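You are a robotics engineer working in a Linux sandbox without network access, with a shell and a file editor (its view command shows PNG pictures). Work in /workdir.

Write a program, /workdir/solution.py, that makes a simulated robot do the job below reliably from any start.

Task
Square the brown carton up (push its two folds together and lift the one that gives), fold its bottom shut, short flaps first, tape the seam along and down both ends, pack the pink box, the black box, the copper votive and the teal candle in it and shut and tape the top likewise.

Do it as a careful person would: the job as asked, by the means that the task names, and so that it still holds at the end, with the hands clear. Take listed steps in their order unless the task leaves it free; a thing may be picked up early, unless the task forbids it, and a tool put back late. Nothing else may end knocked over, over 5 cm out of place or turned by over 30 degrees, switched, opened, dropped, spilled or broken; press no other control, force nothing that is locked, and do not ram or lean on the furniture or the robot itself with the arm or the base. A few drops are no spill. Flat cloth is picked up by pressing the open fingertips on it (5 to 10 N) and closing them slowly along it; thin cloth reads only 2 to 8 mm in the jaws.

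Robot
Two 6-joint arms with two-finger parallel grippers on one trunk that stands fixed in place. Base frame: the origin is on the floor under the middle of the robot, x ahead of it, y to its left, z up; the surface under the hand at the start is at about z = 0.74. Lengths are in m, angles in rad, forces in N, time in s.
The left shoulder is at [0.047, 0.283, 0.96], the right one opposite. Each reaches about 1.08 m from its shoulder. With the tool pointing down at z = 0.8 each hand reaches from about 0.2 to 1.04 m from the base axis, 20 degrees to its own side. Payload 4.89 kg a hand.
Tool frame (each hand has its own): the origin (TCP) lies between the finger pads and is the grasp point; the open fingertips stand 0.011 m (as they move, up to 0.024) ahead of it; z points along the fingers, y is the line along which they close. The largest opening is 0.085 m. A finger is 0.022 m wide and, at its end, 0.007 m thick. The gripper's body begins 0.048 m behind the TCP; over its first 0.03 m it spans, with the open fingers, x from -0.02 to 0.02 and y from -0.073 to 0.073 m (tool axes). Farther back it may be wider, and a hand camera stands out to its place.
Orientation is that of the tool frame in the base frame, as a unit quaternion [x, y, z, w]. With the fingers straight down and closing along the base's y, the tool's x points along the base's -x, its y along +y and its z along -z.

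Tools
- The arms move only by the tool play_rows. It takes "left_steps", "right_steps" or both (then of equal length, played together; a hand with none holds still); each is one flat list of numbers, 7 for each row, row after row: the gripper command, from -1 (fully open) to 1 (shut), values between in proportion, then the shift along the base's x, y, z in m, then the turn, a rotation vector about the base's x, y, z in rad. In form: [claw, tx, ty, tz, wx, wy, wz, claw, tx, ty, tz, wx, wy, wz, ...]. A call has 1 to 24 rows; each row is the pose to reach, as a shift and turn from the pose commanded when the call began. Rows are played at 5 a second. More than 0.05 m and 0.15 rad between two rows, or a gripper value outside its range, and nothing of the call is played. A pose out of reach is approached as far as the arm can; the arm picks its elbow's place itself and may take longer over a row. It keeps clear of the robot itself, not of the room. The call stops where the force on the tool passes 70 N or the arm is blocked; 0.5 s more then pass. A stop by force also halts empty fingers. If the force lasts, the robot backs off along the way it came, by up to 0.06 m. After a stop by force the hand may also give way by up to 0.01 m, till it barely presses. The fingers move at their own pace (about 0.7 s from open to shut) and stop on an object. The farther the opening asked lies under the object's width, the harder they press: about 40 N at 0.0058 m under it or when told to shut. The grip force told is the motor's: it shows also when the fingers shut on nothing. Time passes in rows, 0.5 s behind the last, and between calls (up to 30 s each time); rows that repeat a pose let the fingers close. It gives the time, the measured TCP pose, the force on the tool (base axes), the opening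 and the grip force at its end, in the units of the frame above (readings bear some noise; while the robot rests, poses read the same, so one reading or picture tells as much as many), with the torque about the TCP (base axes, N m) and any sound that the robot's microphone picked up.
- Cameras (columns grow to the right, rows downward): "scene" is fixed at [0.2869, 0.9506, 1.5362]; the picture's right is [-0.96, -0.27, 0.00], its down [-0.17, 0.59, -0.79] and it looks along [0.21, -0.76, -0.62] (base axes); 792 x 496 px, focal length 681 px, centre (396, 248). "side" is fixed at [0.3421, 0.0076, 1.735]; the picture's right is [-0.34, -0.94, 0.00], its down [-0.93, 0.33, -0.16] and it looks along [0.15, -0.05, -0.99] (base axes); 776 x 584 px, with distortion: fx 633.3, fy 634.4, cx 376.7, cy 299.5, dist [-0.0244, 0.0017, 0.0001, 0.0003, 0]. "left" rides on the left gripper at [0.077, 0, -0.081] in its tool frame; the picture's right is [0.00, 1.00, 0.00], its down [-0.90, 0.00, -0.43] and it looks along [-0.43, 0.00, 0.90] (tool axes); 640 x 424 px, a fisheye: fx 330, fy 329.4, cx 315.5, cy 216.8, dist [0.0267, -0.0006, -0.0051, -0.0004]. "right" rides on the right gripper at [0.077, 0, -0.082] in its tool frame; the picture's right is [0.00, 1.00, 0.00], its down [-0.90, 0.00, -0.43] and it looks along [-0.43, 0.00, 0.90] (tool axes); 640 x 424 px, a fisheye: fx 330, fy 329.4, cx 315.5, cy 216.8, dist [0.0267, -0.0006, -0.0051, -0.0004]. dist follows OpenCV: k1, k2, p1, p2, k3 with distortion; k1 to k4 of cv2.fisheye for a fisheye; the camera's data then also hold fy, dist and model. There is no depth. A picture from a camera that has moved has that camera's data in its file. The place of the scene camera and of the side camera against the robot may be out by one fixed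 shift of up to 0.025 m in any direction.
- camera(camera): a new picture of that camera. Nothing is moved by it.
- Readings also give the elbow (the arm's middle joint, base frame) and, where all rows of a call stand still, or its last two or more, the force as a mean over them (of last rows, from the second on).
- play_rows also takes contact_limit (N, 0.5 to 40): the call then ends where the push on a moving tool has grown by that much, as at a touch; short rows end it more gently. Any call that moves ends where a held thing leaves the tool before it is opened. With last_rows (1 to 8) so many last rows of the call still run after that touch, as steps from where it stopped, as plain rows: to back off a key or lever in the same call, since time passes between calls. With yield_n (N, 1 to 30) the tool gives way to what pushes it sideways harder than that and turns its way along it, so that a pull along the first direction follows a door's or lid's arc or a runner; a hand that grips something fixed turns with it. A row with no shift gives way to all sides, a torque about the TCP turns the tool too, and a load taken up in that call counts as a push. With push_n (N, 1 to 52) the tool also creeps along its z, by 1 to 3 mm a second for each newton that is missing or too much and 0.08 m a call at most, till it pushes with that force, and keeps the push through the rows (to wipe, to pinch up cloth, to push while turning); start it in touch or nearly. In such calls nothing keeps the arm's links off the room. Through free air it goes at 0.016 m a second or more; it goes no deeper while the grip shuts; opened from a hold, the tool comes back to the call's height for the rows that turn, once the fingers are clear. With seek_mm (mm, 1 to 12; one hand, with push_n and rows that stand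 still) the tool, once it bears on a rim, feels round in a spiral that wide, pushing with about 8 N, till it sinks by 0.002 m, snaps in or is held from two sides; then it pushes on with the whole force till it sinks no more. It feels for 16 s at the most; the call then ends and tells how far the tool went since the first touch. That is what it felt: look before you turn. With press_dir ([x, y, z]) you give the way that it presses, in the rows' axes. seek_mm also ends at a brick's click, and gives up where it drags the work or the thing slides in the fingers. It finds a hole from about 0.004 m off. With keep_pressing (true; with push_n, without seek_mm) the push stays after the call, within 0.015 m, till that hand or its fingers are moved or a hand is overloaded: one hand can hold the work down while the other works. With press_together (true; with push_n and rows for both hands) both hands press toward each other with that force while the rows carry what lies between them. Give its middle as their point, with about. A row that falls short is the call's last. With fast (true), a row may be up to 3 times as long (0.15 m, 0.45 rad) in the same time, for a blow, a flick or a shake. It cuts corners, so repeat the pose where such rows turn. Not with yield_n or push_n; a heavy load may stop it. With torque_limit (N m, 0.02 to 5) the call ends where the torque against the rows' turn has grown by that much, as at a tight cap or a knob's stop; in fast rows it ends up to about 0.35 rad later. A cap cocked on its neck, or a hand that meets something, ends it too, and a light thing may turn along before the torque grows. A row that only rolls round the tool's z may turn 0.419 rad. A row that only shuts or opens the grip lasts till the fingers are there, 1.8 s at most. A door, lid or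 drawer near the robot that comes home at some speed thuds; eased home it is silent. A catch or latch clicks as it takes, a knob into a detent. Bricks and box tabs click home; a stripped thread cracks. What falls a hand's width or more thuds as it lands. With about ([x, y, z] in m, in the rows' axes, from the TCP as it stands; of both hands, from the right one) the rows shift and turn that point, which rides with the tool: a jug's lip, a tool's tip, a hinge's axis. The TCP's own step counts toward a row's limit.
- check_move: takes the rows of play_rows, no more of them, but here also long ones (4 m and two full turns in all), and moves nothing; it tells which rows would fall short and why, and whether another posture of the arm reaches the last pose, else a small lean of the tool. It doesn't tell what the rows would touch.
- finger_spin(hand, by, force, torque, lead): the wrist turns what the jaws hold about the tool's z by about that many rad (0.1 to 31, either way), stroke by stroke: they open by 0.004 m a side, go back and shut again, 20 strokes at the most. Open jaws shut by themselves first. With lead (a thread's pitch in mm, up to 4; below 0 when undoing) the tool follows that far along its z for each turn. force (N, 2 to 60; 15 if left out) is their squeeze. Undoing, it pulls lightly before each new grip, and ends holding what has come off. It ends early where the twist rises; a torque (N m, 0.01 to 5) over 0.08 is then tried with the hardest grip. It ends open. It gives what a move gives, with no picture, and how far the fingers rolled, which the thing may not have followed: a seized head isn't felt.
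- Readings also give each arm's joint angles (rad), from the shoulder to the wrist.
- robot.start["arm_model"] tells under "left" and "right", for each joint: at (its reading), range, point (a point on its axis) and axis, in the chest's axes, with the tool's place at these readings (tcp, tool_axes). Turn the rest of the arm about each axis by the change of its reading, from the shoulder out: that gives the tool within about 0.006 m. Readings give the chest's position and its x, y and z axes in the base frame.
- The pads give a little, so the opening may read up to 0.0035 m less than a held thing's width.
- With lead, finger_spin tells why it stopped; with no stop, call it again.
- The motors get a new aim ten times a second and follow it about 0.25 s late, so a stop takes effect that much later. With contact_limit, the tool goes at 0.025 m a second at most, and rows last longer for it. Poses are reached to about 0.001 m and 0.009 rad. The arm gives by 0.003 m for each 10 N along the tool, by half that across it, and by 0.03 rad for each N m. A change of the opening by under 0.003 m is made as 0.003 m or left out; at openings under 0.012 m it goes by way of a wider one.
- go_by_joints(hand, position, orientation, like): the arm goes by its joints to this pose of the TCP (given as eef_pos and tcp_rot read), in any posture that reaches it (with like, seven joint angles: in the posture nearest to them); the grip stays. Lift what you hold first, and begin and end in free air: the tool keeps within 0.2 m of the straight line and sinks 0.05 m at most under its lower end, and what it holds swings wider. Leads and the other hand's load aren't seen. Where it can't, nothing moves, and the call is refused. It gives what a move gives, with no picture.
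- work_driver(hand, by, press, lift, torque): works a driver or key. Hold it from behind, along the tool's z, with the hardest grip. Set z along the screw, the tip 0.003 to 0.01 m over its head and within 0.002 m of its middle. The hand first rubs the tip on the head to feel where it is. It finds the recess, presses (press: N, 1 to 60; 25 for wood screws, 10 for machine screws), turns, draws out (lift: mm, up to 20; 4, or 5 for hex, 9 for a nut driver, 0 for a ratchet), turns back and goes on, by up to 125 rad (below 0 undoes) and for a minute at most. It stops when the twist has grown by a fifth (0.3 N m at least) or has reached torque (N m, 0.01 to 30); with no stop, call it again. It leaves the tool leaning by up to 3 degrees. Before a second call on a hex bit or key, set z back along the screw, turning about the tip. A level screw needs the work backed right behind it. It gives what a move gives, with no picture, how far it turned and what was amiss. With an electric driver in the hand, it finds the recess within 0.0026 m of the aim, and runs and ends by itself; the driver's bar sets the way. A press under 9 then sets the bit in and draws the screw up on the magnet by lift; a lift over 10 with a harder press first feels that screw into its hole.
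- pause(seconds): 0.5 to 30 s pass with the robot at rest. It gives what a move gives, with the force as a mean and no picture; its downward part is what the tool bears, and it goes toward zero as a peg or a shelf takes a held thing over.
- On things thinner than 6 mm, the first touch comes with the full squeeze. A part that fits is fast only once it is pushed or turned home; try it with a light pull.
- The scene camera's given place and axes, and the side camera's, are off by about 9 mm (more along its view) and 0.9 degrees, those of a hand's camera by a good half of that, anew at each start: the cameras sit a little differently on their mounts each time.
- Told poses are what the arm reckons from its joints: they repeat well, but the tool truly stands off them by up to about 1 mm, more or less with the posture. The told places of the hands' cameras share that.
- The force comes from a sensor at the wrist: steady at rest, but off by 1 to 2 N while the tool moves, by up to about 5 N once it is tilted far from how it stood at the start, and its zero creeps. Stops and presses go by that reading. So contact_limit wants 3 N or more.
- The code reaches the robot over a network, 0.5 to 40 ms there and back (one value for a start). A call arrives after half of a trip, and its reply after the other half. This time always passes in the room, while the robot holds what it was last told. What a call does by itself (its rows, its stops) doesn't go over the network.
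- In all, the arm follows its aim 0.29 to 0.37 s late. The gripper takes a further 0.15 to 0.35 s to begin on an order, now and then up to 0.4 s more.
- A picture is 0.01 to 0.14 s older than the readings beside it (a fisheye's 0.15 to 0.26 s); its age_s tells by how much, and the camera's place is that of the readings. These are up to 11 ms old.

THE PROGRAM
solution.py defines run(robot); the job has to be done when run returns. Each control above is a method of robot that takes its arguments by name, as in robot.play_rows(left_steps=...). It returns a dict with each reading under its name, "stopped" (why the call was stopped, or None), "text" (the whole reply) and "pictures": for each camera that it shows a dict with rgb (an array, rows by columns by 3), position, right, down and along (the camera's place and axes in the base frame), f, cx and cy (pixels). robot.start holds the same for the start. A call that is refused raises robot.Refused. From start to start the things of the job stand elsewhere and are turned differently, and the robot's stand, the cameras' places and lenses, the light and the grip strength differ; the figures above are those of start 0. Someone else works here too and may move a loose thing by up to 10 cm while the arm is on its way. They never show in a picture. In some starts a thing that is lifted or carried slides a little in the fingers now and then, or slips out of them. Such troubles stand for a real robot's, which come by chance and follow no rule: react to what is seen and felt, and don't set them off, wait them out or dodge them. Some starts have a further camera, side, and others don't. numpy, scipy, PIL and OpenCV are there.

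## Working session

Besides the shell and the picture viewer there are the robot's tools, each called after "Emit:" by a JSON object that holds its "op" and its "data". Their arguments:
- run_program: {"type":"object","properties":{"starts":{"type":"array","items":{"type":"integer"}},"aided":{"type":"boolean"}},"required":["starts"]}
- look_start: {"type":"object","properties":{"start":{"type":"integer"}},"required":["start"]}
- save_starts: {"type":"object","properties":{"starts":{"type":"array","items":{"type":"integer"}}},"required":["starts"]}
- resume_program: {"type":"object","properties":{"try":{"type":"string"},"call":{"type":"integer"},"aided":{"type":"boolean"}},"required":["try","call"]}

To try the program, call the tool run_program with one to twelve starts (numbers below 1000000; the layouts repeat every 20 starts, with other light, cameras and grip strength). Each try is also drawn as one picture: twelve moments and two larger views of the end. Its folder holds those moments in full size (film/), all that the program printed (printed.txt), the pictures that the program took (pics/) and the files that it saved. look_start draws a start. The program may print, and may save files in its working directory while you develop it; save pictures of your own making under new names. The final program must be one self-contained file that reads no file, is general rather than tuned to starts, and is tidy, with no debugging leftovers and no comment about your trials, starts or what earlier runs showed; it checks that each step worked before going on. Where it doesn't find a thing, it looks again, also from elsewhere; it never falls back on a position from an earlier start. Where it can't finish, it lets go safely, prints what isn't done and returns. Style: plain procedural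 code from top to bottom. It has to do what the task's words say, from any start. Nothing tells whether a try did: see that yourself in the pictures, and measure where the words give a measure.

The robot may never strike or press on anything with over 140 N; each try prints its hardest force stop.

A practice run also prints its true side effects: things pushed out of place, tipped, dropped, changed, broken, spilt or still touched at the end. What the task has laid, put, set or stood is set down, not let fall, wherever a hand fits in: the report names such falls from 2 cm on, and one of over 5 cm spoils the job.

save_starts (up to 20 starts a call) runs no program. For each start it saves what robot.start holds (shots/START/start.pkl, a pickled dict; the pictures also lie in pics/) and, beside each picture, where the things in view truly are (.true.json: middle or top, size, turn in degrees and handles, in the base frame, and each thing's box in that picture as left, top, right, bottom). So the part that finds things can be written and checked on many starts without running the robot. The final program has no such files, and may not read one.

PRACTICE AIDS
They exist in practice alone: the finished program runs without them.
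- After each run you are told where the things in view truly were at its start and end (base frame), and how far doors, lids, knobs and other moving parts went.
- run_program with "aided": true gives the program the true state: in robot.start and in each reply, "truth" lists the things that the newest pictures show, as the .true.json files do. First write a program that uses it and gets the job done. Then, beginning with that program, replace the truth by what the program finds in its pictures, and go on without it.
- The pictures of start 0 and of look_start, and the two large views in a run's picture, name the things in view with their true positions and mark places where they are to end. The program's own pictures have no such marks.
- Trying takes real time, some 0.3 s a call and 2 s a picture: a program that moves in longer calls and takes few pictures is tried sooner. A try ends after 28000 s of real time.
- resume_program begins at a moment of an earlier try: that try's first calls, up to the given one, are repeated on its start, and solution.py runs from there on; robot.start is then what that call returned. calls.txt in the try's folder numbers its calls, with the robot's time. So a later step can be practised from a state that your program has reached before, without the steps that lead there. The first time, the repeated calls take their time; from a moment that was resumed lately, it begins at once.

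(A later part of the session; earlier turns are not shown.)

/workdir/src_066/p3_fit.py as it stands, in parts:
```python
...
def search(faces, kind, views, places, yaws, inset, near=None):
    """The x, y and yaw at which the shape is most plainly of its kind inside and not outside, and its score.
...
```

Emit:
{"op": "run_program", "data": {"starts": [304,311,310,218,314,301,302,403,409,416], "aided": true}}

```text
start 304: the program ran to its end; ended at 1039 s after 484 calls; force stops 0; side effects: none; picture: runs/067_start304/film.png
truly, at the start (base frame, m): pink box middle [0.253, -0.196, 0.763], turned -48.0 degrees; brown carton inside top [0.307, 0.123, 0.823], turned -63.0 degrees; black box middle [0.567, -0.193, 0.757], turned -139.0 degrees; copper votive middle [0.433, -0.25, 0.771], turned -37.0 degrees; teal candle middle [0.347, -0.245, 0.773], turned 101.0 degrees; video lamp switch middle [0.65, -0.502, 1.033], slid to 0.008 (shut 0.0, open 0.008); red tape gun middle [0.436, 0.416, 0.769], turned 11.0 degrees; brown carton left top flap middle [0.413, 0.205, 0.748], turned to 0.0 degrees (shut 90.0, open 0.0); brown carton front top flap middle [0.428, 0.185, 0.742], turned to 0.0 degrees (shut 90.0, open 0.0); carton leaflet middle [0.743, 0.009, 0.873], turned -91.0 degrees; brown carton back top flap middle [0.501, 0.042, 0.751], turned to 0.0 degrees (shut 90.0, open 0.0); brown carton left wall middle [0.335, 0.166, 0.748], turned to 2.0 degrees (shut 90.0, open 0.0); brown carton right top flap middle [0.509, 0.018, 0.745], turned to -0.0 degrees (shut 90.0, open 0.0); video lamp middle [0.591, -0.6, 0.513], turned 90.0 degrees
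truly, at the end (base frame, m): brown carton middle [0.415, 0.084, 0.792], turned 17.0 degrees; pink box middle [0.469, 0.046, 0.77], turned 107.0 degrees; brown carton inside top [0.438, 0.005, 0.748], turned 17.0 degrees; black box middle [0.418, -0.032, 0.764], turned 107.0 degrees; copper votive middle [0.494, -0.028, 0.778], turned -109.0 degrees; teal candle middle [0.393, 0.042, 0.78], turned -167.0 degrees; brown carton back top flap middle [0.456, -0.032, 0.843], turned to 89.9 degrees (shut 90.0, open 0.0); brown carton left top flap middle [0.377, -0.011, 0.839], turned to 89.7 degrees (shut 90.0, open 0.0); brown carton back wall middle [0.468, -0.071, 0.792], turned to 92.4 degrees (shut 90.0, open 0.0); brown carton right top flap middle [0.505, 0.024, 0.839], turned to 89.7 degrees (shut 90.0, open 0.0); brown carton front top flap middle [0.426, 0.045, 0.843], turned to 89.7 degrees (shut 90.0, open 0.0); brown carton left wall middle [0.339, -0.024, 0.792], turned to 87.6 degrees (shut 90.0, open 0.0); brown carton back bottom flap middle [0.456, -0.032, 0.742], turned to 90.0 degrees (shut 90.0, open 0.0); brown carton right wall middle [0.544, 0.037, 0.792], turned to 87.6 degrees (shut 90.0, open 0.0); brown carton left bottom flap middle [0.377, -0.011, 0.745], turned to 89.7 degrees (shut 90.0, open 0.0); brown carton front bottom flap middle [0.426, 0.045, 0.742], turned to 90.0 degrees (shut 90.0, open 0.0)
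truly, parts that move: video lamp switch slides from 0 (shut) to 8 (open) mm: 8 at the start, 8 to 8 on the way, 8 at the end; brown carton left top flap turns from 90 (shut) to 0 (open) degrees: 0 at the start, -43.1 to 90.5 on the way, 89.7 at the end; brown carton front top flap turns from 90 (shut) to 0 (open) degrees: 0 at the start, -42.7 to 90.3 on the way, 89.7 at the end; brown carton back top flap turns from 90 (shut) to 0 (open) degrees: 0 at the start, -47 to 90.3 on the way, 89.9 at the end; brown carton left wall turns from 90 (shut) to 0 (open) degrees: 2 at the start, 2 to 135 on the way, 87.6 at the end; brown carton right top flap turns from 90 (shut) to 0 (open) degrees: -0 at the start, -47.8 to 90 on the way, 89.7 at the end; brown carton right wall turns from 90 (shut) to 0 (open) degrees: 2 at the start, 2 to 90.3 on the way, 87.6 at the end; brown carton back wall turns from 90 (shut) to 0 (open) degrees: 178 at the start, 45 to 178 on the way, 92.4 at the end
FAILED 9 tape its top Stuck('the tape does not hold') t=1031

start 311: the program ran to its end; ended at 595 s after 256 calls; force stops 0; side effects: none; picture: runs/067_start311/film.png
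truly, at the start (base frame, m): brown carton middle [0.36, 0.323, 0.742], turned -80.0 degrees; pink box middle [0.538, 0.002, 0.763], turned -83.0 degrees; brown carton inside top [0.316, 0.315, 0.823], turned -80.0 degrees; black box middle [0.457, -0.081, 0.757], turned -113.0 degrees; copper votive middle [0.708, -0.117, 0.771], turned 37.0 degrees; teal candle middle [0.337, -0.116, 0.773], turned -37.0 degrees; red tape gun middle [0.46, 0.55, 0.769], turned 12.0 degrees; brown carton right top flap middle [0.478, 0.155, 0.745], turned to -0.0 degrees (shut 90.0, open 0.0); video lamp switch middle [0.7, -0.352, 1.033], slid to 0.008 (shut 0.0, open 0.008); brown carton back top flap middle [0.477, 0.181, 0.751], turned to 0.0 degrees (shut 90.0, open 0.0); brown carton right wall middle [0.392, 0.14, 0.745], turned to 2.0 degrees (shut 90.0, open 0.0); carton leaflet middle [0.79, 0.198, 0.873], turned -81.0 degrees; brown carton back wall middle [0.387, 0.165, 0.751], turned to 178.0 degrees (shut 90.0, open 0.0); brown carton left top flap middle [0.442, 0.362, 0.748], turned to 0.0 degrees (shut 90.0, open 0.0); brown carton front top flap middle [0.45, 0.338, 0.742], turned to 0.0 degrees (shut 90.0, open 0.0); brown carton right bottom flap middle [0.305, 0.125, 0.745], turned to -0.0 degrees (shut 90.0, open 0.0)
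truly, at the end (base frame, m): brown carton middle [0.477, 0.063, 0.792], turned 0.0 degrees; pink box middle [0.644, -0.065, 0.763], turned 30.0 degrees; brown carton inside top [0.477, -0.018, 0.748], turned 0.0 degrees; black box middle [0.36, 0.279, 0.757], turned 150.0 degrees; copper votive middle [0.708, -0.117, 0.771], turned 37.0 degrees; teal candle middle [0.796, -0.082, 0.773], turned -127.0 degrees; brown carton right top flap middle [0.599, -0.018, 0.878], turned to -17.9 degrees (shut 90.0, open 0.0); brown carton back top flap middle [0.483, -0.115, 0.881], turned to -20.8 degrees (shut 90.0, open 0.0); brown carton right wall middle [0.587, -0.018, 0.792], turned to 87.7 degrees (shut 90.0, open 0.0); brown carton front top flap middle [0.476, 0.077, 0.881], turned to -20.1 degrees (shut 90.0, open 0.0); brown carton back wall middle [0.483, -0.1, 0.792], turned to 92.3 degrees (shut 90.0, open 0.0); brown carton right bottom flap middle [0.546, -0.02, 0.745], turned to 89.8 degrees (shut 90.0, open 0.0); brown carton back bottom flap middle [0.483, -0.06, 0.742], turned to 90.1 degrees (shut 90.0, open 0.0); video lamp switch middle [0.7, -0.352, 1.033], slid to 0.008 (shut 0.0, open 0.008); brown carton front bottom flap middle [0.477, 0.023, 0.742], turned to 90.1 degrees (shut 90.0, open 0.0); brown carton left top flap middle [0.357, -0.02, 0.877], turned to -22.6 degrees (shut 90.0, open 0.0)
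truly, parts that move: brown carton right top flap turns from 90 (shut) to 0 (open) degrees: -0 at the start, -40.6 to -0 on the way, -17.9 at the end; video lamp switch slides from 0 (shut) to 8 (open) mm: 8 at the start, 8 to 8 on the way, 8 at the end; brown carton back top flap turns from 90 (shut) to 0 (open) degrees: 0 at the start, -46.2 to 2.1 on the way, -20.8 at the end; brown carton right wall turns from 90 (shut) to 0 (open) degrees: 2 at the start, 2 to 90.7 on the way, 87.7 at the end; brown carton back wall turns from 90 (shut) to 0 (open) degrees: 178 at the start, 45 to 178 on the way, 92.3 at the end; brown carton left top flap turns from 90 (shut) to 0 (open) degrees: 0 at the start, -48.8 to 0.1 on the way, -22.6 at the end; brown carton front top flap turns from 90 (shut) to 0 (open) degrees: 0 at the start, -45.2 to 2 on the way, -20.1 at the end; brown carton right bottom flap turns from 90 (shut) to 0 (open) degrees: -0 at the start, -0.3 to 92.3 on the way, 89.8 at the end
FAILED 7 pack the goods Stuck('the pink box could not be picked up') t=588

start 310: the program ran to its end; ended at 748 s after 371 calls; force stops 0; side effects: none; picture: runs/067_start310/film.png
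truly, at the start (base frame, m): brown carton middle [0.456, 0.314, 0.742], turned -94.0 degrees; pink box middle [0.517, -0.006, 0.763], turned 13.0 degrees; brown carton inside top [0.412, 0.317, 0.823], turned -94.0 degrees; black box middle [0.648, -0.021, 0.757], turned 14.0 degrees; copper votive middle [0.474, -0.113, 0.771], turned 135.0 degrees; teal candle middle [0.39, -0.036, 0.773], turned 108.0 degrees; red tape gun middle [0.437, 0.551, 0.769], turned 13.0 degrees; video lamp switch middle [0.7, -0.352, 1.033], slid to 0.008 (shut 0.0, open 0.008); brown carton right top flap middle [0.53, 0.123, 0.745], turned to -0.0 degrees (shut 90.0, open 0.0); brown carton back top flap middle [0.536, 0.148, 0.751], turned to 0.0 degrees (shut 90.0, open 0.0); brown carton right wall middle [0.443, 0.129, 0.745], turned to 2.0 degrees (shut 90.0, open 0.0); brown carton left top flap middle [0.545, 0.332, 0.748], turned to 0.0 degrees (shut 90.0, open 0.0); brown carton back wall middle [0.445, 0.154, 0.751], turned to 178.0 degrees (shut 90.0, open 0.0); brown carton left wall middle [0.458, 0.339, 0.748], turned to 2.0 degrees (shut 90.0, open 0.0); brown carton front top flap middle [0.547, 0.307, 0.742], turned to 0.0 degrees (shut 90.0, open 0.0); carton leaflet middle [0.758, 0.256, 0.873], turned -83.0 degrees
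truly, at the end (base frame, m): brown carton middle [0.392, 0.08, 0.871], turned -167.0 degrees; pink box middle [0.764, -0.033, 0.763], turned -60.0 degrees; brown carton inside top [0.41, 0.001, 0.916], turned -167.0 degrees; black box middle [0.648, -0.021, 0.757], turned 14.0 degrees; copper votive middle [0.689, -0.124, 0.771], turned 90.0 degrees; teal candle middle [0.586, -0.124, 0.773], turned -102.0 degrees; brown carton back bottom flap middle [0.413, -0.041, 0.922], turned to 90.0 degrees (shut 90.0, open 0.0); brown carton right bottom flap middle [0.343, -0.016, 0.918], turned to 89.7 degrees (shut 90.0, open 0.0); brown carton back wall middle [0.423, -0.08, 0.871], turned to 92.4 degrees (shut 90.0, open 0.0); brown carton front bottom flap middle [0.401, 0.041, 0.922], turned to 90.0 degrees (shut 90.0, open 0.0); brown carton left bottom flap middle [0.472, 0.016, 0.918], turned to 89.7 degrees (shut 90.0, open 0.0); brown carton right wall middle [0.303, -0.024, 0.871], turned to 87.6 degrees (shut 90.0, open 0.0); brown carton left wall middle [0.511, 0.024, 0.871], turned to 87.6 degrees (shut 90.0, open 0.0); brown carton back top flap middle [0.423, -0.08, 0.78], turned to 0.7 degrees (shut 90.0, open 0.0); brown carton right top flap middle [0.303, -0.024, 0.784], turned to -0.0 degrees (shut 90.0, open 0.0); brown carton left top flap middle [0.511, 0.024, 0.784], turned to -0.0 degrees (shut 90.0, open 0.0)
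truly, parts that move: video lamp switch slides from 0 (shut) to 8 (open) mm: 8 at the start, 8 to 8 on the way, 8 at the end; brown carton right top flap turns from 90 (shut) to 0 (open) degrees: -0 at the start, -0 to -0 on the way, -0 at the end; brown carton back top flap turns from 90 (shut) to 0 (open) degrees: 0 at the start, 0 to 1.6 on the way, 0.7 at the end; brown carton right wall turns from 90 (shut) to 0 (open) degrees: 2 at the start, 2 to 135 on the way, 87.6 at the end; brown carton left top flap turns from 90 (shut) to 0 (open) degrees: 0 at the start, 0 to 0 on the way, -0 at the end; brown carton back wall turns from 90 (shut) to 0 (open) degrees: 178 at the start, 45 to 178 on the way, 92.4 at the end; brown carton left wall turns from 90 (shut) to 0 (open) degrees: 2 at the start, 2 to 135 on the way, 87.6 at the end; brown carton front top flap turns from 90 (shut) to 0 (open) degrees: 0 at the start, 0 to 2.1 on the way, 1.5 at the end
FAILED 4 tape its bottom Stuck('the tape does not hold') t=740

start 218: the program ran to its end; ended at 1072 s after 515 calls; force stops 0; side effects: none; picture: runs/067_start218/film.png
truly, at the start (base frame, m): brown carton middle [0.44, 0.158, 0.742], turned -69.0 degrees; pink box middle [0.475, -0.168, 0.763], turned -79.0 degrees; brown carton inside top [0.399, 0.142, 0.823], turned -69.0 degrees; black box middle [0.586, -0.229, 0.757], turned -179.0 degrees; copper votive middle [0.335, -0.186, 0.771], turned -73.0 degrees; teal candle middle [0.393, -0.284, 0.773], turned 137.0 degrees; brown carton left top flap middle [0.513, 0.213, 0.748], turned to 0.0 degrees (shut 90.0, open 0.0); red tape gun middle [0.553, 0.401, 0.769], turned -13.0 degrees; brown carton front top flap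 middle [0.525, 0.191, 0.742], turned to 0.0 degrees (shut 90.0, open 0.0); brown carton left wall middle [0.431, 0.182, 0.748], turned to 2.0 degrees (shut 90.0, open 0.0); brown carton back top flap middle [0.583, 0.042, 0.751], turned to 0.0 degrees (shut 90.0, open 0.0); brown carton back wall middle [0.498, 0.009, 0.751], turned to 178.0 degrees (shut 90.0, open 0.0); brown carton back bottom flap middle [0.412, -0.024, 0.751], turned to 0.0 degrees (shut 90.0, open 0.0); carton leaflet middle [0.828, 0.025, 0.873], turned -82.0 degrees; brown carton left bottom flap middle [0.35, 0.151, 0.748], turned to 0.0 degrees (shut 90.0, open 0.0); brown carton front bottom flap middle [0.355, 0.126, 0.742], turned to 0.0 degrees (shut 90.0, open 0.0)
truly, at the end (base frame, m): brown carton middle [0.467, 0.082, 0.792], turned 8.0 degrees; pink box middle [0.513, 0.036, 0.77], turned -81.0 degrees; brown carton inside top [0.478, 0.001, 0.748], turned 8.0 degrees; black box middle [0.451, -0.033, 0.764], turned 98.0 degrees; copper votive middle [0.527, -0.039, 0.778], turned -169.0 degrees; teal candle middle [0.437, 0.044, 0.78], turned -124.0 degrees; brown carton back top flap middle [0.491, -0.039, 0.843], turned to 89.9 degrees (shut 90.0, open 0.0); brown carton left top flap middle [0.416, -0.007, 0.839], turned to 89.7 degrees (shut 90.0, open 0.0); brown carton back wall middle [0.496, -0.079, 0.792], turned to 92.4 degrees (shut 90.0, open 0.0); brown carton front top flap middle [0.473, 0.041, 0.843], turned to 89.6 degrees (shut 90.0, open 0.0); brown carton right top flap middle [0.547, 0.009, 0.839], turned to 89.7 degrees (shut 90.0, open 0.0); brown carton left wall middle [0.376, -0.014, 0.792], turned to 87.6 degrees (shut 90.0, open 0.0); brown carton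 back bottom flap middle [0.491, -0.039, 0.742], turned to 90.0 degrees (shut 90.0, open 0.0); brown carton right wall middle [0.587, 0.016, 0.792], turned to 87.6 degrees (shut 90.0, open 0.0); brown carton left bottom flap middle [0.416, -0.007, 0.745], turned to 89.7 degrees (shut 90.0, open 0.0); brown carton front bottom flap middle [0.473, 0.041, 0.742], turned to 90.0 degrees (shut 90.0, open 0.0)
truly, parts that move: brown carton left top flap turns from 90 (shut) to 0 (open) degrees: 0 at the start, -45.8 to 90.9 on the way, 89.7 at the end; brown carton front top flap turns from 90 (shut) to 0 (open) degrees: 0 at the start, -46 to 90.3 on the way, 89.6 at the end; brown carton left wall turns from 90 (shut) to 0 (open) degrees: 2 at the start, 2 to 135 on the way, 87.6 at the end; brown carton back top flap turns from 90 (shut) to 0 (open) degrees: 0 at the start, -45.2 to 90.3 on the way, 89.9 at the end; brown carton back wall turns from 90 (shut) to 0 (open) degrees: 178 at the start, 45 to 178 on the way, 92.4 at the end; brown carton back bottom flap turns from 90 (shut) to 0 (open) degrees: 0 at the start, 0 to 90.3 on the way, 90 at the end; brown carton left bottom flap turns from 90 (shut) to 0 (open) degrees: 0 at the start, -0.5 to 93 on the way, 89.7 at the end; brown carton front bottom flap turns from 90 (shut) to 0 (open) degrees: 0 at the start, 0 to 90.3 on the way, 90 at the end
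FAILED 9 tape its top Stuck('the tape does not hold') t=1063

start 314: the program ran to its end; ended at 1097 s after 521 calls; force stops 0; side effects: none; picture: runs/067_start314/film.png
truly, at the start (base frame, m): brown carton middle [0.675, 0.117, 0.742], turned -135.0 degrees; pink box middle [0.568, -0.214, 0.763], turned -57.0 degrees; brown carton inside top [0.644, 0.148, 0.823], turned -135.0 degrees; black box middle [0.488, -0.14, 0.757], turned 107.0 degrees; copper votive middle [0.32, -0.065, 0.771], turned 135.0 degrees; teal candle middle [0.359, 0.041, 0.773], turned 142.0 degrees; brown carton left bottom flap middle [0.631, 0.196, 0.748], turned to 0.0 degrees (shut 90.0, open 0.0); brown carton right top flap middle [0.606, -0.076, 0.745], turned to -0.0 degrees (shut 90.0, open 0.0); brown carton back top flap middle [0.627, -0.061, 0.751], turned to 0.0 degrees (shut 90.0, open 0.0); brown carton right wall middle [0.544, -0.014, 0.745], turned to 2.0 degrees (shut 90.0, open 0.0); brown carton back wall middle [0.562, 0.003, 0.751], turned to 178.0 degrees (shut 90.0, open 0.0); red tape gun middle [0.829, 0.265, 0.769], turned -35.0 degrees; brown carton front bottom flap middle [0.611, 0.181, 0.742], turned to 0.0 degrees (shut 90.0, open 0.0); brown carton right bottom flap middle [0.483, 0.048, 0.745], turned to -0.0 degrees (shut 90.0, open 0.0); brown carton left wall middle [0.693, 0.134, 0.748], turned to 2.0 degrees (shut 90.0, open 0.0); brown carton back bottom flap middle [0.498, 0.068, 0.751], turned to 0.0 degrees (shut 90.0, open 0.0)
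truly, at the end (base frame, m): brown carton middle [0.527, 0.122, 0.792], turned 8.0 degrees; pink box middle [0.573, 0.075, 0.77], turned 98.0 degrees; brown carton inside top [0.538, 0.041, 0.748], turned 8.0 degrees; black box middle [0.511, 0.008, 0.764], turned -82.0 degrees; copper votive middle [0.587, 0.0, 0.778], turned 22.0 degrees; teal candle middle [0.497, 0.083, 0.78], turned 62.0 degrees; brown carton back top flap middle [0.55, 0.001, 0.843], turned to 89.9 degrees (shut 90.0, open 0.0); brown carton left top flap middle [0.476, 0.034, 0.839], turned to 89.7 degrees (shut 90.0, open 0.0); brown carton back wall middle [0.556, -0.039, 0.792], turned to 92.4 degrees (shut 90.0, open 0.0); brown carton right top flap middle [0.607, 0.049, 0.839], turned to 89.7 degrees (shut 90.0, open 0.0); brown carton front top flap middle [0.533, 0.082, 0.843], turned to 89.7 degrees (shut 90.0, open 0.0); brown carton left wall middle [0.436, 0.027, 0.792], turned to 87.6 degrees (shut 90.0, open 0.0); brown carton back bottom flap middle [0.55, 0.001, 0.742], turned to 90.0 degrees (shut 90.0, open 0.0); brown carton right wall middle [0.647, 0.056, 0.792], turned to 87.6 degrees (shut 90.0, open 0.0); brown carton left bottom flap middle [0.476, 0.034, 0.745], turned to 89.7 degrees (shut 90.0, open 0.0); brown carton front bottom flap middle [0.533, 0.082, 0.742], turned to 90.0 degrees (shut 90.0, open 0.0)
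truly, parts that move: brown carton left bottom flap turns from 90 (shut) to 0 (open) degrees: 0 at the start, -0.3 to 93.5 on the way, 89.7 at the end; brown carton right top flap turns from 90 (shut) to 0 (open) degrees: -0 at the start, -46 to 90 on the way, 89.7 at the end; brown carton back top flap turns from 90 (shut) to 0 (open) degrees: 0 at the start, -44.6 to 90.3 on the way, 89.9 at the end; brown carton right wall turns from 90 (shut) to 0 (open) degrees: 2 at the start, 2 to 135 on the way, 87.6 at the end; brown carton back wall turns from 90 (shut) to 0 (open) degrees: 178 at the start, 45 to 178 on the way, 92.4 at the end; brown carton front bottom flap turns from 90 (shut) to 0 (open) degrees: 0 at the start, 0 to 90.3 on the way, 90 at the end; brown carton right bottom flap turns from 90 (shut) to 0 (open) degrees: -0 at the start, -0.1 to 94.6 on the way, 89.7 at the end; brown carton left wall turns from 90 (shut) to 0 (open) degrees: 2 at the start, 2 to 135 on the way, 87.6 at the end
FAILED 9 tape its top Stuck('the tape does not hold') t=1089

start 301: the program ran to its end; ended at 1335 s after 666 calls; force stops 0; side effects: none; picture: runs/067_start301/film.png
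truly, at the start (base frame, m): pink box middle [0.548, -0.093, 0.763], turned -123.0 degrees; brown carton inside top [0.572, 0.257, 0.823], turned -100.0 degrees; black box middle [0.68, -0.137, 0.757], turned -122.0 degrees; copper votive middle [0.75, -0.015, 0.771], turned 84.0 degrees; teal candle middle [0.431, -0.127, 0.773], turned 147.0 degrees; red tape gun middle [0.607, 0.477, 0.769], turned 10.0 degrees; brown carton left bottom flap middle [0.534, 0.289, 0.748], turned to 0.0 degrees (shut 90.0, open 0.0); brown carton left wall middle [0.621, 0.274, 0.748], turned to 2.0 degrees (shut 90.0, open 0.0); brown carton front bottom flap middle [0.526, 0.265, 0.742], turned to 0.0 degrees (shut 90.0, open 0.0); brown carton left top flap middle [0.707, 0.259, 0.748], turned to 0.0 degrees (shut 90.0, open 0.0); brown carton front top flap middle [0.706, 0.234, 0.742], turned to 0.0 degrees (shut 90.0, open 0.0); brown carton right wall middle [0.584, 0.067, 0.745], turned to 2.0 degrees (shut 90.0, open 0.0); brown carton back wall middle [0.589, 0.092, 0.751], turned to 178.0 degrees (shut 90.0, open 0.0); brown carton right bottom flap middle [0.498, 0.082, 0.745], turned to -0.0 degrees (shut 90.0, open 0.0); brown carton right top flap middle [0.67, 0.052, 0.745], turned to -0.0 degrees (shut 90.0, open 0.0); brown carton back bottom flap middle [0.499, 0.108, 0.751], turned to 0.0 degrees (shut 90.0, open 0.0)
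truly, at the end (base frame, m): brown carton middle [0.504, 0.124, 0.792], turned 9.0 degrees; pink box middle [0.553, 0.077, 0.77], turned -81.0 degrees; brown carton inside top [0.518, 0.043, 0.748], turned 9.0 degrees; black box middle [0.491, 0.006, 0.764], turned 99.0 degrees; copper votive middle [0.567, 0.001, 0.778], turned -42.0 degrees; teal candle middle [0.476, 0.084, 0.78], turned -109.0 degrees; brown carton back top flap middle [0.531, 0.004, 0.843], turned to 89.9 degrees (shut 90.0, open 0.0); brown carton left top flap middle [0.455, 0.034, 0.839], turned to 89.7 degrees (shut 90.0, open 0.0); brown carton back wall middle [0.537, -0.036, 0.792], turned to 92.4 degrees (shut 90.0, open 0.0); brown carton right top flap middle [0.586, 0.053, 0.839], turned to 89.7 degrees (shut 90.0, open 0.0); brown carton front top flap middle [0.511, 0.084, 0.843], turned to 89.6 degrees (shut 90.0, open 0.0); brown carton left wall middle [0.415, 0.026, 0.792], turned to 87.6 degrees (shut 90.0, open 0.0); brown carton back bottom flap middle [0.531, 0.004, 0.742], turned to 90.0 degrees (shut 90.0, open 0.0); brown carton right wall middle [0.626, 0.061, 0.792], turned to 87.6 degrees (shut 90.0, open 0.0); brown carton left bottom flap middle [0.455, 0.034, 0.745], turned to 89.7 degrees (shut 90.0, open 0.0); brown carton front bottom flap middle [0.511, 0.084, 0.742], turned to 90.0 degrees (shut 90.0, open 0.0)
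truly, parts that move: brown carton left bottom flap turns from 90 (shut) to 0 (open) degrees: 0 at the start, -0.3 to 92.7 on the way, 89.7 at the end; brown carton left wall turns from 90 (shut) to 0 (open) degrees: 2 at the start, 2 to 135 on the way, 87.6 at the end; brown carton front bottom flap turns from 90 (shut) to 0 (open) degrees: 0 at the start, 0 to 90.3 on the way, 90 at the end; brown carton left top flap turns from 90 (shut) to 0 (open) degrees: 0 at the start, -45.1 to 90.1 on the way, 89.7 at the end; brown carton front top flap turns from 90 (shut) to 0 (open) degrees: 0 at the start, -43.9 to 90.3 on the way, 89.6 at the end; brown carton right wall turns from 90 (shut) to 0 (open) degrees: 2 at the start, 2 to 135 on the way, 87.6 at the end; brown carton back wall turns from 90 (shut) to 0 (open) degrees: 178 at the start, 45 to 178 on the way, 92.4 at the end; brown carton right bottom flap turns from 90 (shut) to 0 (open) degrees: -0 at the start, -0 to 93.3 on the way, 89.7 at the end
FAILED 9 tape its top Stuck('the tape does not hold') t=1327

start 302: the program ran to its end; ended at 1097 s after 512 calls; force stops 0; side effects: none; picture: runs/067_start302/film.png
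truly, at the start (base frame, m): brown carton middle [0.486, 0.236, 0.742], turned -76.0 degrees; pink box middle [0.396, -0.12, 0.763], turned -102.0 degrees; brown carton inside top [0.443, 0.225, 0.823], turned -76.0 degrees; black box middle [0.608, -0.044, 0.757], turned 19.0 degrees; copper votive middle [0.309, -0.079, 0.771], turned 149.0 degrees; teal candle middle [0.306, -0.25, 0.773], turned 167.0 degrees; red tape gun middle [0.473, 0.454, 0.769], turned 3.0 degrees; video lamp switch middle [0.7, -0.452, 1.033], slid to 0.008 (shut 0.0, open 0.008); brown carton left top flap middle [0.565, 0.281, 0.748], turned to 0.0 degrees (shut 90.0, open 0.0); brown carton front top flap middle [0.575, 0.258, 0.742], turned to 0.0 degrees (shut 90.0, open 0.0); brown carton left wall middle [0.48, 0.26, 0.748], turned to 2.0 degrees (shut 90.0, open 0.0); brown carton right bottom flap middle [0.446, 0.035, 0.745], turned to -0.0 degrees (shut 90.0, open 0.0); brown carton back wall middle [0.525, 0.081, 0.751], turned to 178.0 degrees (shut 90.0, open 0.0); brown carton back bottom flap middle [0.436, 0.058, 0.751], turned to 0.0 degrees (shut 90.0, open 0.0); carton leaflet middle [0.82, 0.023, 0.873], turned -88.0 degrees; brown carton left bottom flap middle [0.395, 0.239, 0.748], turned to 0.0 degrees (shut 90.0, open 0.0)
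truly, at the end (base frame, m): brown carton middle [0.474, 0.136, 0.792], turned 17.0 degrees; pink box middle [0.529, 0.097, 0.77], turned -73.0 degrees; brown carton inside top [0.498, 0.057, 0.748], turned 17.0 degrees; black box middle [0.478, 0.02, 0.764], turned -73.0 degrees; copper votive middle [0.552, 0.024, 0.778], turned 46.0 degrees; teal candle middle [0.453, 0.091, 0.78], turned -42.0 degrees; brown carton back top flap middle [0.516, 0.02, 0.843], turned to 89.8 degrees (shut 90.0, open 0.0); brown carton left top flap middle [0.437, 0.041, 0.839], turned to 89.7 degrees (shut 90.0, open 0.0); brown carton back wall middle [0.527, -0.019, 0.792], turned to 92.4 degrees (shut 90.0, open 0.0); brown carton right top flap middle [0.565, 0.076, 0.839], turned to 89.7 degrees (shut 90.0, open 0.0); brown carton front top flap middle [0.486, 0.097, 0.843], turned to 89.7 degrees (shut 90.0, open 0.0); brown carton left wall middle [0.399, 0.027, 0.792], turned to 87.6 degrees (shut 90.0, open 0.0); brown carton back bottom flap middle [0.516, 0.02, 0.742], turned to 90.0 degrees (shut 90.0, open 0.0); brown carton right wall middle [0.603, 0.089, 0.792], turned to 87.6 degrees (shut 90.0, open 0.0); brown carton left bottom flap middle [0.437, 0.041, 0.745], turned to 89.7 degrees (shut 90.0, open 0.0); brown carton front bottom flap middle [0.486, 0.097, 0.742], turned to 90.0 degrees (shut 90.0, open 0.0)
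truly, parts that move: video lamp switch slides from 0 (shut) to 8 (open) mm: 8 at the start, 8 to 8 on the way, 8 at the end; brown carton left top flap turns from 90 (shut) to 0 (open) degrees: 0 at the start, -45 to 90.4 on the way, 89.7 at the end; brown carton front top flap turns from 90 (shut) to 0 (open) degrees: 0 at the start, -47.4 to 90.3 on the way, 89.7 at the end; brown carton left wall turns from 90 (shut) to 0 (open) degrees: 2 at the start, 2 to 135 on the way, 87.6 at the end; brown carton right bottom flap turns from 90 (shut) to 0 (open) degrees: -0 at the start, -0.3 to 92.9 on the way, 89.7 at the end; brown carton back wall turns from 90 (shut) to 0 (open) degrees: 178 at the start, 45 to 178 on the way, 92.4 at the end; brown carton back bottom flap turns from 90 (shut) to 0 (open) degrees: 0 at the start, 0 to 90.3 on the way, 90 at the end; brown carton left bottom flap turns from 90 (shut) to 0 (open) degrees: 0 at the start, 0 to 92.5 on the way, 89.7 at the end
FAILED 9 tape its top Stuck('the tape does not hold') t=1089

start 403: the program ran to its end; ended at 1221 s after 553 calls; force stops 0; side effects: none; picture: runs/067_start403/film.png
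truly, at the start (base frame, m): pink box middle [0.733, -0.266, 0.763], turned -21.0 degrees; brown carton inside top [0.737, 0.182, 0.823], turned -106.0 degrees; black box middle [0.557, -0.133, 0.757], turned 46.0 degrees; copper votive middle [0.558, 0.082, 0.771], turned 176.0 degrees; teal candle middle [0.467, 0.052, 0.773], turned 100.0 degrees; brown carton left bottom flap middle [0.703, 0.218, 0.748], turned to 0.0 degrees (shut 90.0, open 0.0); brown carton front bottom flap middle [0.692, 0.195, 0.742], turned to 0.0 degrees (shut 90.0, open 0.0); brown carton left wall middle [0.787, 0.193, 0.748], turned to 2.0 degrees (shut 90.0, open 0.0); brown carton back bottom flap middle [0.647, 0.042, 0.751], turned to 0.0 degrees (shut 90.0, open 0.0); brown carton left top flap middle [0.871, 0.169, 0.748], turned to 0.0 degrees (shut 90.0, open 0.0); brown carton right bottom flap middle [0.644, 0.016, 0.745], turned to -0.0 degrees (shut 90.0, open 0.0); brown carton front top flap middle [0.867, 0.144, 0.742], turned to 0.0 degrees (shut 90.0, open 0.0); brown carton back wall middle [0.735, 0.016, 0.751], turned to 178.0 degrees (shut 90.0, open 0.0); brown carton back top flap middle [0.822, -0.01, 0.751], turned to 0.0 degrees (shut 90.0, open 0.0); video lamp middle [0.418, -0.489, 0.513], turned 45.0 degrees; red tape gun middle [0.99, 0.333, 0.769], turned -42.0 degrees
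truly, at the end (base frame, m): brown carton middle [0.516, 0.067, 0.792], turned 16.0 degrees; pink box middle [0.569, 0.026, 0.77], turned 106.0 degrees; brown carton inside top [0.538, -0.012, 0.748], turned 16.0 degrees; black box middle [0.516, -0.05, 0.764], turned -74.0 degrees; copper votive middle [0.592, -0.047, 0.778], turned 57.0 degrees; teal candle middle [0.493, 0.022, 0.78], turned 117.0 degrees; brown carton back top flap middle [0.555, -0.05, 0.843], turned to 89.8 degrees (shut 90.0, open 0.0); brown carton left top flap middle [0.477, -0.028, 0.839], turned to 89.7 degrees (shut 90.0, open 0.0); brown carton back wall middle [0.567, -0.089, 0.792], turned to 92.4 degrees (shut 90.0, open 0.0); brown carton front top flap middle [0.527, 0.028, 0.843], turned to 89.5 degrees (shut 90.0, open 0.0); brown carton right top flap middle [0.605, 0.006, 0.839], turned to 89.7 degrees (shut 90.0, open 0.0); brown carton left wall middle [0.438, -0.04, 0.792], turned to 87.6 degrees (shut 90.0, open 0.0); brown carton back bottom flap middle [0.555, -0.05, 0.742], turned to 90.0 degrees (shut 90.0, open 0.0); brown carton left bottom flap middle [0.477, -0.028, 0.745], turned to 89.7 degrees (shut 90.0, open 0.0); brown carton right wall middle [0.644, 0.018, 0.792], turned to 87.6 degrees (shut 90.0, open 0.0); brown carton front bottom flap middle [0.527, 0.028, 0.742], turned to 90.0 degrees (shut 90.0, open 0.0)
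truly, parts that move: brown carton left bottom flap turns from 90 (shut) to 0 (open) degrees: 0 at the start, -0.2 to 92.7 on the way, 89.7 at the end; brown carton front bottom flap turns from 90 (shut) to 0 (open) degrees: 0 at the start, 0 to 90.3 on the way, 90 at the end; brown carton left wall turns from 90 (shut) to 0 (open) degrees: 2 at the start, 2 to 135 on the way, 87.6 at the end; brown carton back bottom flap turns from 90 (shut) to 0 (open) degrees: 0 at the start, 0 to 90.3 on the way, 90 at the end; brown carton left top flap turns from 90 (shut) to 0 (open) degrees: 0 at the start, -44.3 to 90.4 on the way, 89.7 at the end; brown carton right bottom flap turns from 90 (shut) to 0 (open) degrees: -0 at the start, -0.3 to 93 on the way, 89.7 at the end; brown carton front top flap turns from 90 (shut) to 0 (open) degrees: 0 at the start, -40.5 to 90.3 on the way, 89.5 at the end; brown carton back wall turns from 90 (shut) to 0 (open) degrees: 178 at the start, 45 to 178 on the way, 92.4 at the end
FAILED 9 tape its top Stuck('the tape does not hold') t=1213

start 409: the program ran to its end; ended at 1216 s after 595 calls; force stops 0; side effects: none; picture: runs/067_start409/film.png
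truly, at the start (base frame, m): brown carton middle [0.751, 0.094, 0.742], turned -131.0 degrees; pink box middle [0.447, -0.234, 0.763], turned 43.0 degrees; brown carton inside top [0.717, 0.124, 0.823], turned -131.0 degrees; black box middle [0.359, -0.173, 0.757], turned 36.0 degrees; copper votive middle [0.423, -0.068, 0.771], turned -89.0 degrees; teal candle middle [0.382, 0.084, 0.773], turned -75.0 degrees; carton leaflet middle [0.744, -0.262, 0.873], turned -139.0 degrees; brown carton left bottom flap middle [0.701, 0.171, 0.748], turned to 0.0 degrees (shut 90.0, open 0.0); brown carton front bottom flap middle [0.682, 0.154, 0.742], turned to 0.0 degrees (shut 90.0, open 0.0); brown carton back top flap middle [0.715, -0.086, 0.751], turned to 0.0 degrees (shut 90.0, open 0.0); brown carton right wall middle [0.629, -0.046, 0.745], turned to 2.0 degrees (shut 90.0, open 0.0); brown carton back wall middle [0.646, -0.026, 0.751], turned to 178.0 degrees (shut 90.0, open 0.0); brown carton left wall middle [0.767, 0.113, 0.748], turned to 2.0 degrees (shut 90.0, open 0.0); red tape gun middle [0.87, 0.254, 0.769], turned -45.0 degrees; brown carton back bottom flap middle [0.577, 0.034, 0.751], turned to 0.0 degrees (shut 90.0, open 0.0); brown carton right bottom flap middle [0.563, 0.012, 0.745], turned to -0.0 degrees (shut 90.0, open 0.0)
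truly, at the end (base frame, m): brown carton middle [0.434, 0.039, 0.792], turned 17.0 degrees; pink box middle [0.487, 0.002, 0.77], turned 108.0 degrees; brown carton inside top [0.458, -0.039, 0.748], turned 17.0 degrees; black box middle [0.435, -0.076, 0.764], turned 108.0 degrees; copper votive middle [0.511, -0.07, 0.778], turned 89.0 degrees; teal candle middle [0.41, -0.003, 0.78], turned -83.0 degrees; brown carton back top flap middle [0.476, -0.076, 0.843], turned to 90.0 degrees (shut 90.0, open 0.0); brown carton left top flap middle [0.397, -0.056, 0.839], turned to 89.7 degrees (shut 90.0, open 0.0); brown carton back wall middle [0.488, -0.115, 0.792], turned to 92.4 degrees (shut 90.0, open 0.0); brown carton right top flap middle [0.525, -0.02, 0.839], turned to 89.7 degrees (shut 90.0, open 0.0); brown carton front top flap middle [0.446, 0.001, 0.843], turned to 89.7 degrees (shut 90.0, open 0.0); brown carton left wall middle [0.359, -0.069, 0.792], turned to 87.6 degrees (shut 90.0, open 0.0); brown carton back bottom flap middle [0.476, -0.076, 0.742], turned to 90.0 degrees (shut 90.0, open 0.0); brown carton right wall middle [0.563, -0.007, 0.792], turned to 87.6 degrees (shut 90.0, open 0.0); brown carton left bottom flap middle [0.397, -0.056, 0.745], turned to 89.7 degrees (shut 90.0, open 0.0); brown carton front bottom flap middle [0.446, 0.001, 0.742], turned to 90.0 degrees (shut 90.0, open 0.0)
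truly, parts that move: brown carton left bottom flap turns from 90 (shut) to 0 (open) degrees: 0 at the start, -0.1 to 92.5 on the way, 89.7 at the end; brown carton front bottom flap turns from 90 (shut) to 0 (open) degrees: 0 at the start, 0 to 90.3 on the way, 90 at the end; brown carton back top flap turns from 90 (shut) to 0 (open) degrees: 0 at the start, -44.2 to 90.3 on the way, 90 at the end; brown carton right wall turns from 90 (shut) to 0 (open) degrees: 2 at the start, 2 to 90.6 on the way, 87.6 at the end; brown carton back wall turns from 90 (shut) to 0 (open) degrees: 178 at the start, 45 to 178 on the way, 92.4 at the end; brown carton left wall turns from 90 (shut) to 0 (open) degrees: 2 at the start, 2 to 135 on the way, 87.6 at the end; brown carton back bottom flap turns from 90 (shut) to 0 (open) degrees: 0 at the start, 0 to 90.3 on the way, 90 at the end; brown carton right bottom flap turns from 90 (shut) to 0 (open) degrees: -0 at the start, -0.6 to 93.3 on the way, 89.7 at the end
FAILED 9 tape its top Stuck('the tape does not hold') t=1208

start 416: the program ran to its end; ended at 1515 s after 744 calls; force stops 0; side effects: none; picture: runs/067_start416/film.png
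truly, at the start (base frame, m): brown carton middle [0.325, 0.148, 0.742], turned -88.0 degrees; pink box middle [0.375, -0.142, 0.763], turned 1.0 degrees; brown carton inside top [0.28, 0.146, 0.823], turned -88.0 degrees; black box middle [0.619, -0.202, 0.757], turned 116.0 degrees; copper votive middle [0.273, -0.183, 0.771], turned 13.0 degrees; teal candle middle [0.407, -0.251, 0.773], turned -139.0 degrees; carton leaflet middle [0.711, 0.165, 0.873], turned -83.0 degrees; video lamp switch middle [0.65, -0.502, 1.033], slid to 0.008 (shut 0.0, open 0.008); brown carton right top flap middle [0.419, -0.034, 0.745], turned to -0.0 degrees (shut 90.0, open 0.0); brown carton back top flap middle [0.422, -0.009, 0.751], turned to 0.0 degrees (shut 90.0, open 0.0); brown carton right wall middle [0.332, -0.038, 0.745], turned to 2.0 degrees (shut 90.0, open 0.0); red tape gun middle [0.41, 0.378, 0.769], turned 9.0 degrees; brown carton back wall middle [0.331, -0.012, 0.751], turned to 178.0 degrees (shut 90.0, open 0.0); brown carton left top flap middle [0.411, 0.176, 0.748], turned to 0.0 degrees (shut 90.0, open 0.0); brown carton front top flap middle [0.416, 0.151, 0.742], turned to 0.0 degrees (shut 90.0, open 0.0)
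truly, at the end (base frame, m): brown carton middle [0.399, 0.067, 0.792], turned 17.0 degrees; pink box middle [0.454, 0.026, 0.77], turned 107.0 degrees; brown carton inside top [0.422, -0.012, 0.748], turned 17.0 degrees; black box middle [0.403, -0.049, 0.764], turned -73.0 degrees; copper votive middle [0.478, -0.045, 0.778], turned -46.0 degrees; teal candle middle [0.378, 0.022, 0.78], turned -31.0 degrees; brown carton back top flap middle [0.441, -0.049, 0.843], turned to 89.7 degrees (shut 90.0, open 0.0); brown carton left top flap middle [0.362, -0.029, 0.839], turned to 89.7 degrees (shut 90.0, open 0.0); brown carton back wall middle [0.453, -0.088, 0.792], turned to 92.4 degrees (shut 90.0, open 0.0); brown carton right top flap middle [0.489, 0.007, 0.839], turned to 89.7 degrees (shut 90.0, open 0.0); brown carton front top flap middle [0.41, 0.028, 0.843], turned to 89.4 degrees (shut 90.0, open 0.0); brown carton left wall middle [0.323, -0.042, 0.792], turned to 87.6 degrees (shut 90.0, open 0.0); brown carton back bottom flap middle [0.441, -0.049, 0.742], turned to 90.0 degrees (shut 90.0, open 0.0); brown carton right wall middle [0.528, 0.02, 0.792], turned to 87.6 degrees (shut 90.0, open 0.0); brown carton left bottom flap middle [0.362, -0.029, 0.745], turned to 89.7 degrees (shut 90.0, open 0.0); brown carton front bottom flap middle [0.41, 0.028, 0.742], turned to 90.0 degrees (shut 90.0, open 0.0)
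truly, parts that move: video lamp switch slides from 0 (shut) to 8 (open) mm: 8 at the start, 8 to 8 on the way, 8 at the end; brown carton right top flap turns from 90 (shut) to 0 (open) degrees: -0 at the start, -45.5 to 90 on the way, 89.7 at the end; brown carton back top flap turns from 90 (shut) to 0 (open) degrees: 0 at the start, -51.1 to 90.3 on the way, 89.7 at the end; brown carton right wall turns from 90 (shut) to 0 (open) degrees: 2 at the start, 2 to 135 on the way, 87.6 at the end; brown carton back wall turns from 90 (shut) to 0 (open) degrees: 178 at the start, 45 to 178 on the way, 92.4 at the end; brown carton left top flap turns from 90 (shut) to 0 (open) degrees: 0 at the start, -46.7 to 90.9 on the way, 89.7 at the end; brown carton front top flap turns from 90 (shut) to 0 (open) degrees: 0 at the start, -39.5 to 90.3 on the way, 89.4 at the end; brown carton right bottom flap turns from 90 (shut) to 0 (open) degrees: -0 at the start, -0.3 to 93.3 on the way, 89.7 at the end
FAILED 9 tape its top Stuck('the tape does not hold') t=1507
```

```bash
cd /workdir && cat > t_f.py <<'E'
import glob,re,sys
for d in sorted(sum([glob.glob('runs/%s_start*'%a) for a in sys.argv[1:]],[])):
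    L=open(d+'/log.txt').read().split('\n'); o=[]
    for i,l in enumerate(L):
        if '=====' in l and 'tape' in l: o.append('||')
        if 'did not catch' in l: o.append('nc')
        if 'near, top' in l:
            w=[k for k in range(i-25,i) if re.search(r' wall (0\.\d+)',L[k])][-2:]
            m=[re.search(r' wall (0\.\d+) (\S+) (\S+) (\d)',L[k]) for k in w]
            j=next(k for k in range(i+1,i+12) if 'heard: ' in L[k] and 'snap' in L[k] or k==i+11)
            o.append('t%s/%s F%.0f/%.0f r%s,%s+%s c%d;'%(m[0][2],m[1][2],float(m[0][3]),float(m[1][3]),m[0][4],m[1][4],L[i+1].split()[3],j-i-1))
    if o: print(d[5:].replace('_start','/'),' '.join(o))
E
python3 t_f.py 067; ./ev 067 | cut -c1-200; ./lg 067_start302 9 9 | grep -m1 -A22 "tape heard [456]" | cut -c1-130
```

```text
067/218 || t4.5/4.5 F6/6 r1,2+1 c2; || t4.5/4.5 F6/7 r1,2+2 c1; t3.2/3.2 F6/6 r1,2+2 c1; t4.5/4.5 F6/6 r1,2+2 c1; t4.5/4.5 F7/6 r1,2+2 c1;
067/301 || t11/11 F3/5 r2,3+0 c1; t11/11 F4/5 r1,2+1 c1; || t11/11 F3/4 r2,3+2 c1; t11/11 F3/4 r1,2+2 c1; t11/11 F4/4 r2,3+1 c1; t11/11 F3/3 r1,2+1 c1;
067/302 || t3.2/3.2 F6/7 r1,2+1 c2; || t3.2/3.2 F7/8 r1,2+2 c1; t4.5/4.5 F8/8 r1,2+2 c1; t3.2/3.2 F7/6 r1,2+2 c1; t4.5/4.5 F8/8 r1,2+2 c1;
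067/304 || t3.2/3.2 F6/7 r1,2+1 c2; || t3.2/3.2 F7/7 r1,2+2 c1; t3.2/3.2 F6/8 r1,2+2 c1; t3.2/3.2 F6/6 r1,2+2 c1; t4.5/4.5 F7/8 r1,2+2 c1;
067/310 || nc t11/11 F3/4 r1,2+0 c1; nc
067/311 || t11/11 F5/5 r1,2+1 c1;
067/314 || t4.5/4.5 F7/8 r1,2+1 c2; || t4.5/4.5 F8/8 r1,2+2 c1; t2/2 F6/6 r1,2+2 c1; t4.5/4.5 F7/7 r1,2+2 c1; t4.5/4.5 F7/7 r1,2+2 c2;
067/403 || t3.2/3.2 F7/7 r1,2+1 c1; || t4.5/4.5 F6/7 r1,2+2 c1; t3.2/3.2 F6/7 r1,2+2 c1; t4.5/4.5 F7/7 r1,2+2 c1; t3.2/3.2 F6/7 r1,2+2 c1;
067/409 || t11/11 F5/5 r1,2+1 c1; || nc t11/11 F5/5 r1,2+2 c1; t11/11 F5/4 r2,3+1 c1; t11/11 F5/5 r1,2+2 c1;
067/416 || t11/11 F3/3 r1,1+0 c1; t11/11 F3/3 r1,2+0 c1; t11/11 F4/3 r2,2+1 c1; || t11/11 F3/3 r1,1+3 c1; t11/11 F4/4 r1,2+2 c1; t11/11 F4/3 r1,2+2 c1; t11/11 F4/3 r1,1+2 c1;
218 {4: 1, 9: 4} 50 s1 set down 0.007; 421 s7 LEFT; 421 s7 THUD; 673 s9 tape heard 2 1 False; 789 s9 tape heard 2 1 False; 907 s9 tape heard 2 1 False; 1033 s9 tape heard 2 1 False; 1063 s9 Traceback 
301 {4: 2, 9: 4} 51 s1 LEFT; 93 s1 LEFT; 335 s4 tape heard 0 0 False; 925 s9 tape heard 2 1 False; 1051 s9 tape heard 2 1 False; 1174 s9 tape heard 1 1 False; 1298 s9 tape heard 1 1 False; 1327 s9 Tra
302 {4: 1, 9: 4} 691 s9 tape heard 2 1 False; 813 s9 tape heard 2 1 False; 937 s9 tape heard 2 1 False; 1060 s9 tape heard 2 1 False; 1088 s9 Traceback (most recent call la
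304 {4: 1, 9: 4} 656 s9 tape heard 2 1 False; 768 s9 tape heard 2 1 False; 883 s9 tape heard 2 1 False; 1004 s9 tape heard 2 1 False; 1031 s9 Traceback (most recent call la
310 {4: 1} 346 s4 tape heard 0 0 False; 433 s4 tape heard 0 0 False; 574 s4 tape heard 0 0 False; 714 s4 tape heard 4 1 False; 740 s4 Traceback (most recent call la
311 {4: 1} 587 s7 Traceback (most recent call la
314 {4: 1, 9: 4} 711 s9 tape heard 2 1 False; 827 s9 tape heard 2 1 False; 947 s9 tape heard 2 1 False; 1060 s9 tape heard 2 1 False; 1089 s9 Traceback (most recent call la
403 {4: 1, 9: 4} 813 s9 tape heard 2 1 False; 939 s9 tape heard 2 1 False; 1061 s9 tape heard 2 1 False; 1183 s9 tape heard 2 1 False; 1213 s9 Traceback (most recent call la
409 {4: 1, 9: 3} 55 s1 LEFT; 769 s9 tape heard 0 0 False; 899 s9 tape heard 2 1 False; 942 s9 LEFT; 1053 s9 tape heard 1 1 False; 1179 s9 tape heard 2 1 False; 1207 s9 Traceback (most recent call la
416 {4: 3, 9: 4} 301 s4 tape heard 0 0 False; 436 s4 tape heard 0 0 False; 476 s4 LEFT; 1027 s9 tape heard 3 1 False; 1157 s9 tape heard 2 1 False; 1290 s9 tape heard 2 1 False; 1303 s9 LEFT; 1326 s9 
 676.2 tape heard 6 0 True
 677.4 l[747,133,990] F3,2,-10 o22g41 
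 678.6 l[744,131,990] F4,2,-10 o22g42 
 679.9 l[742,130,990] F3,2,-10 o22g42 
 682.0 l[739,131,990] F5,2,-10 o22g42 
 683.2 
 684.6 l[739,130,982] F8,4,-10 o22g42 heard: rip
 685.9 
 685.9 wall 0.12 3.2 7.242 1
 687.7 l[739,132,962] F10,5,-9 o22g42 heard: rip
 687.7 wall 0.12 3.2 7.859 2
 687.7 tape heard 2 0 True
 691.1 l[740,131,938] F10,5,-9 o22g43 heard: rip,snap,rip
 691.1 near,top,beyond,far -0.124 0.006 0.129 0.12
 691.1 tape heard 2 1 False
 693.2 l[718,125,954] F10,4,-11 o22g42 heard: snap
 694.4 l[717,123,952] F4,2,-10 o22g42  G [ 5. -2. 4.] 1.3 -1.5 
694.4 pic 45 left [0.473,0.136,0.792] 17.0 90 bbf=90 btf=90 ftf=90 lbf=89 ltf=89 lw=87 rbf=89 rtf=89
 696.9 l[759,136,1037] F3,2,-10 o22g42 
 701.9 l[589,307,1002] F1,1,-5 o22g41 
 705.1 l[421,435,939] F1,0,-5 o22g42  G [ 7. -1. -6.] -11.2 -0.6 
705.1 pic 46 left
 705.1 slide 0.016
```

```bash
cd /workdir && ./lg 067_start311 7 7 | cut -c1-150 | head -50
```

```text
 531.8 ===== 7 pack the goods
 531.8 grasp pink box (0.645 -0.065 0.740 | 30.0) [0.001 0. 0.039] -0.01
 531.8 parking pink box (0.630 0.130 0.740 | 90.0)
 531.8 grasp pink box (0.645 -0.065 0.740 | 30.0) [0.005 0. 0.039] 0.009
 542.4 l[477,318,1199] F0,-1,0 o0 r[562,-114,1078] F0,1,-1 o62
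 546.5 l[500,550,1220] F0,0,0 o0 r[650,-62,868] F0,1,-1 o62
546.5 pic 37 right [0.477,0.063,0.792] 0.0 90 bbf=90 btf=-20 fbf=90 ftf=-20 lbf=89 lw=87 rbf=89 rtf=-17
 546.5 pink box [ 0.644 -0.063 30.065] 0.831 0.856
 546.5 black box [ 0.432 0.122 144.356] 0.174 0.261
 546.5 copper votive [ 0.708 -0.112 0.915] 0.707 0.883
 546.5 teal candle [ 0.793 -0.078 1.92 ] 0.748 0.865
 546.5 doubted []
 548.0 r[648,-61,834] F1,0,-1 o62
 549.5 r[650,-60,821] F1,1,1 o62 @ 1 (right hand): TOUCH
 551.0 
 552.1 r[648,-61,899] F0,0,-2 o62
 552.1 grasp pink box (0.644 -0.063 0.740 | 30.1) [0.005 0. 0.039] 0.009
 553.5 r[648,-61,869] F0,1,-1 o62
553.5 pic 38 right
 553.5 pink box [ 0.644 -0.063 29.755] 0.89 0.851
 553.5 black box [ 0.428 0.125 144.692] 0.181 0.243
 553.5 copper votive [ 0.708 -0.112 -0.335] 0.691 0.878
 553.5 teal candle [ 0.793 -0.078 2.649] 0.759 0.881
 553.5 doubted []
 555.0 r[649,-61,833] F0,0,-1 o62
 556.6 r[649,-61,822] F1,0,1 o62 @ 1 (right hand): TOUCH
 558.0 
 559.1 r[648,-60,898] F0,0,-2 o62
 559.1 grasp pink box (0.644 -0.063 0.740 | 29.8) [0.005 0. 0.039] 0.009
 560.6 r[648,-60,868] F0,0,-1 o62
560.6 pic 39 right
 560.6 pink box [ 0.644 -0.064 29.87 ] 0.878 0.883
 560.6 black box [ 0.436 0.12 143.482] 0.173 0.25
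 560.6 copper votive [ 0.708 -0.112 -0.667] 0.706 0.862
 560.6 teal candle [ 0.793 -0.078 1.992] 0.752 0.874
 560.6 doubted []
 562.1 r[648,-61,833] F0,0,-1 o62
 563.7 r[649,-61,821] F1,0,0 o62 @ 1 (right hand): TOUCH
 565.2 
 566.3 r[648,-61,898] F0,0,-2 o62
 566.3 grasp pink box (0.644 -0.064 0.740 | 29.9) [0.005 0. 0.039] 0.009
 567.7 r[648,-61,868] F0,0,-1 o62
567.7 pic 40 right
 567.7 pink box [ 0.644 -0.063 29.75 ] 0.882 0.905
 567.7 black box [ 0.422 0.13 143.766] 0.166 0.228
 567.7 copper votive [ 0.708 -0.113 -3.852] 0.717 0.833
 567.7 teal candle [ 0.793 -0.078 1.45 ] 0.741 0.918
 567.7 doubted []
 569.2 r[649,-61,834] F0,0,-1 o62
 570.8 r[650,-61,821] F1,0,0 o62 @ 1 (right hand): TOUCH
```

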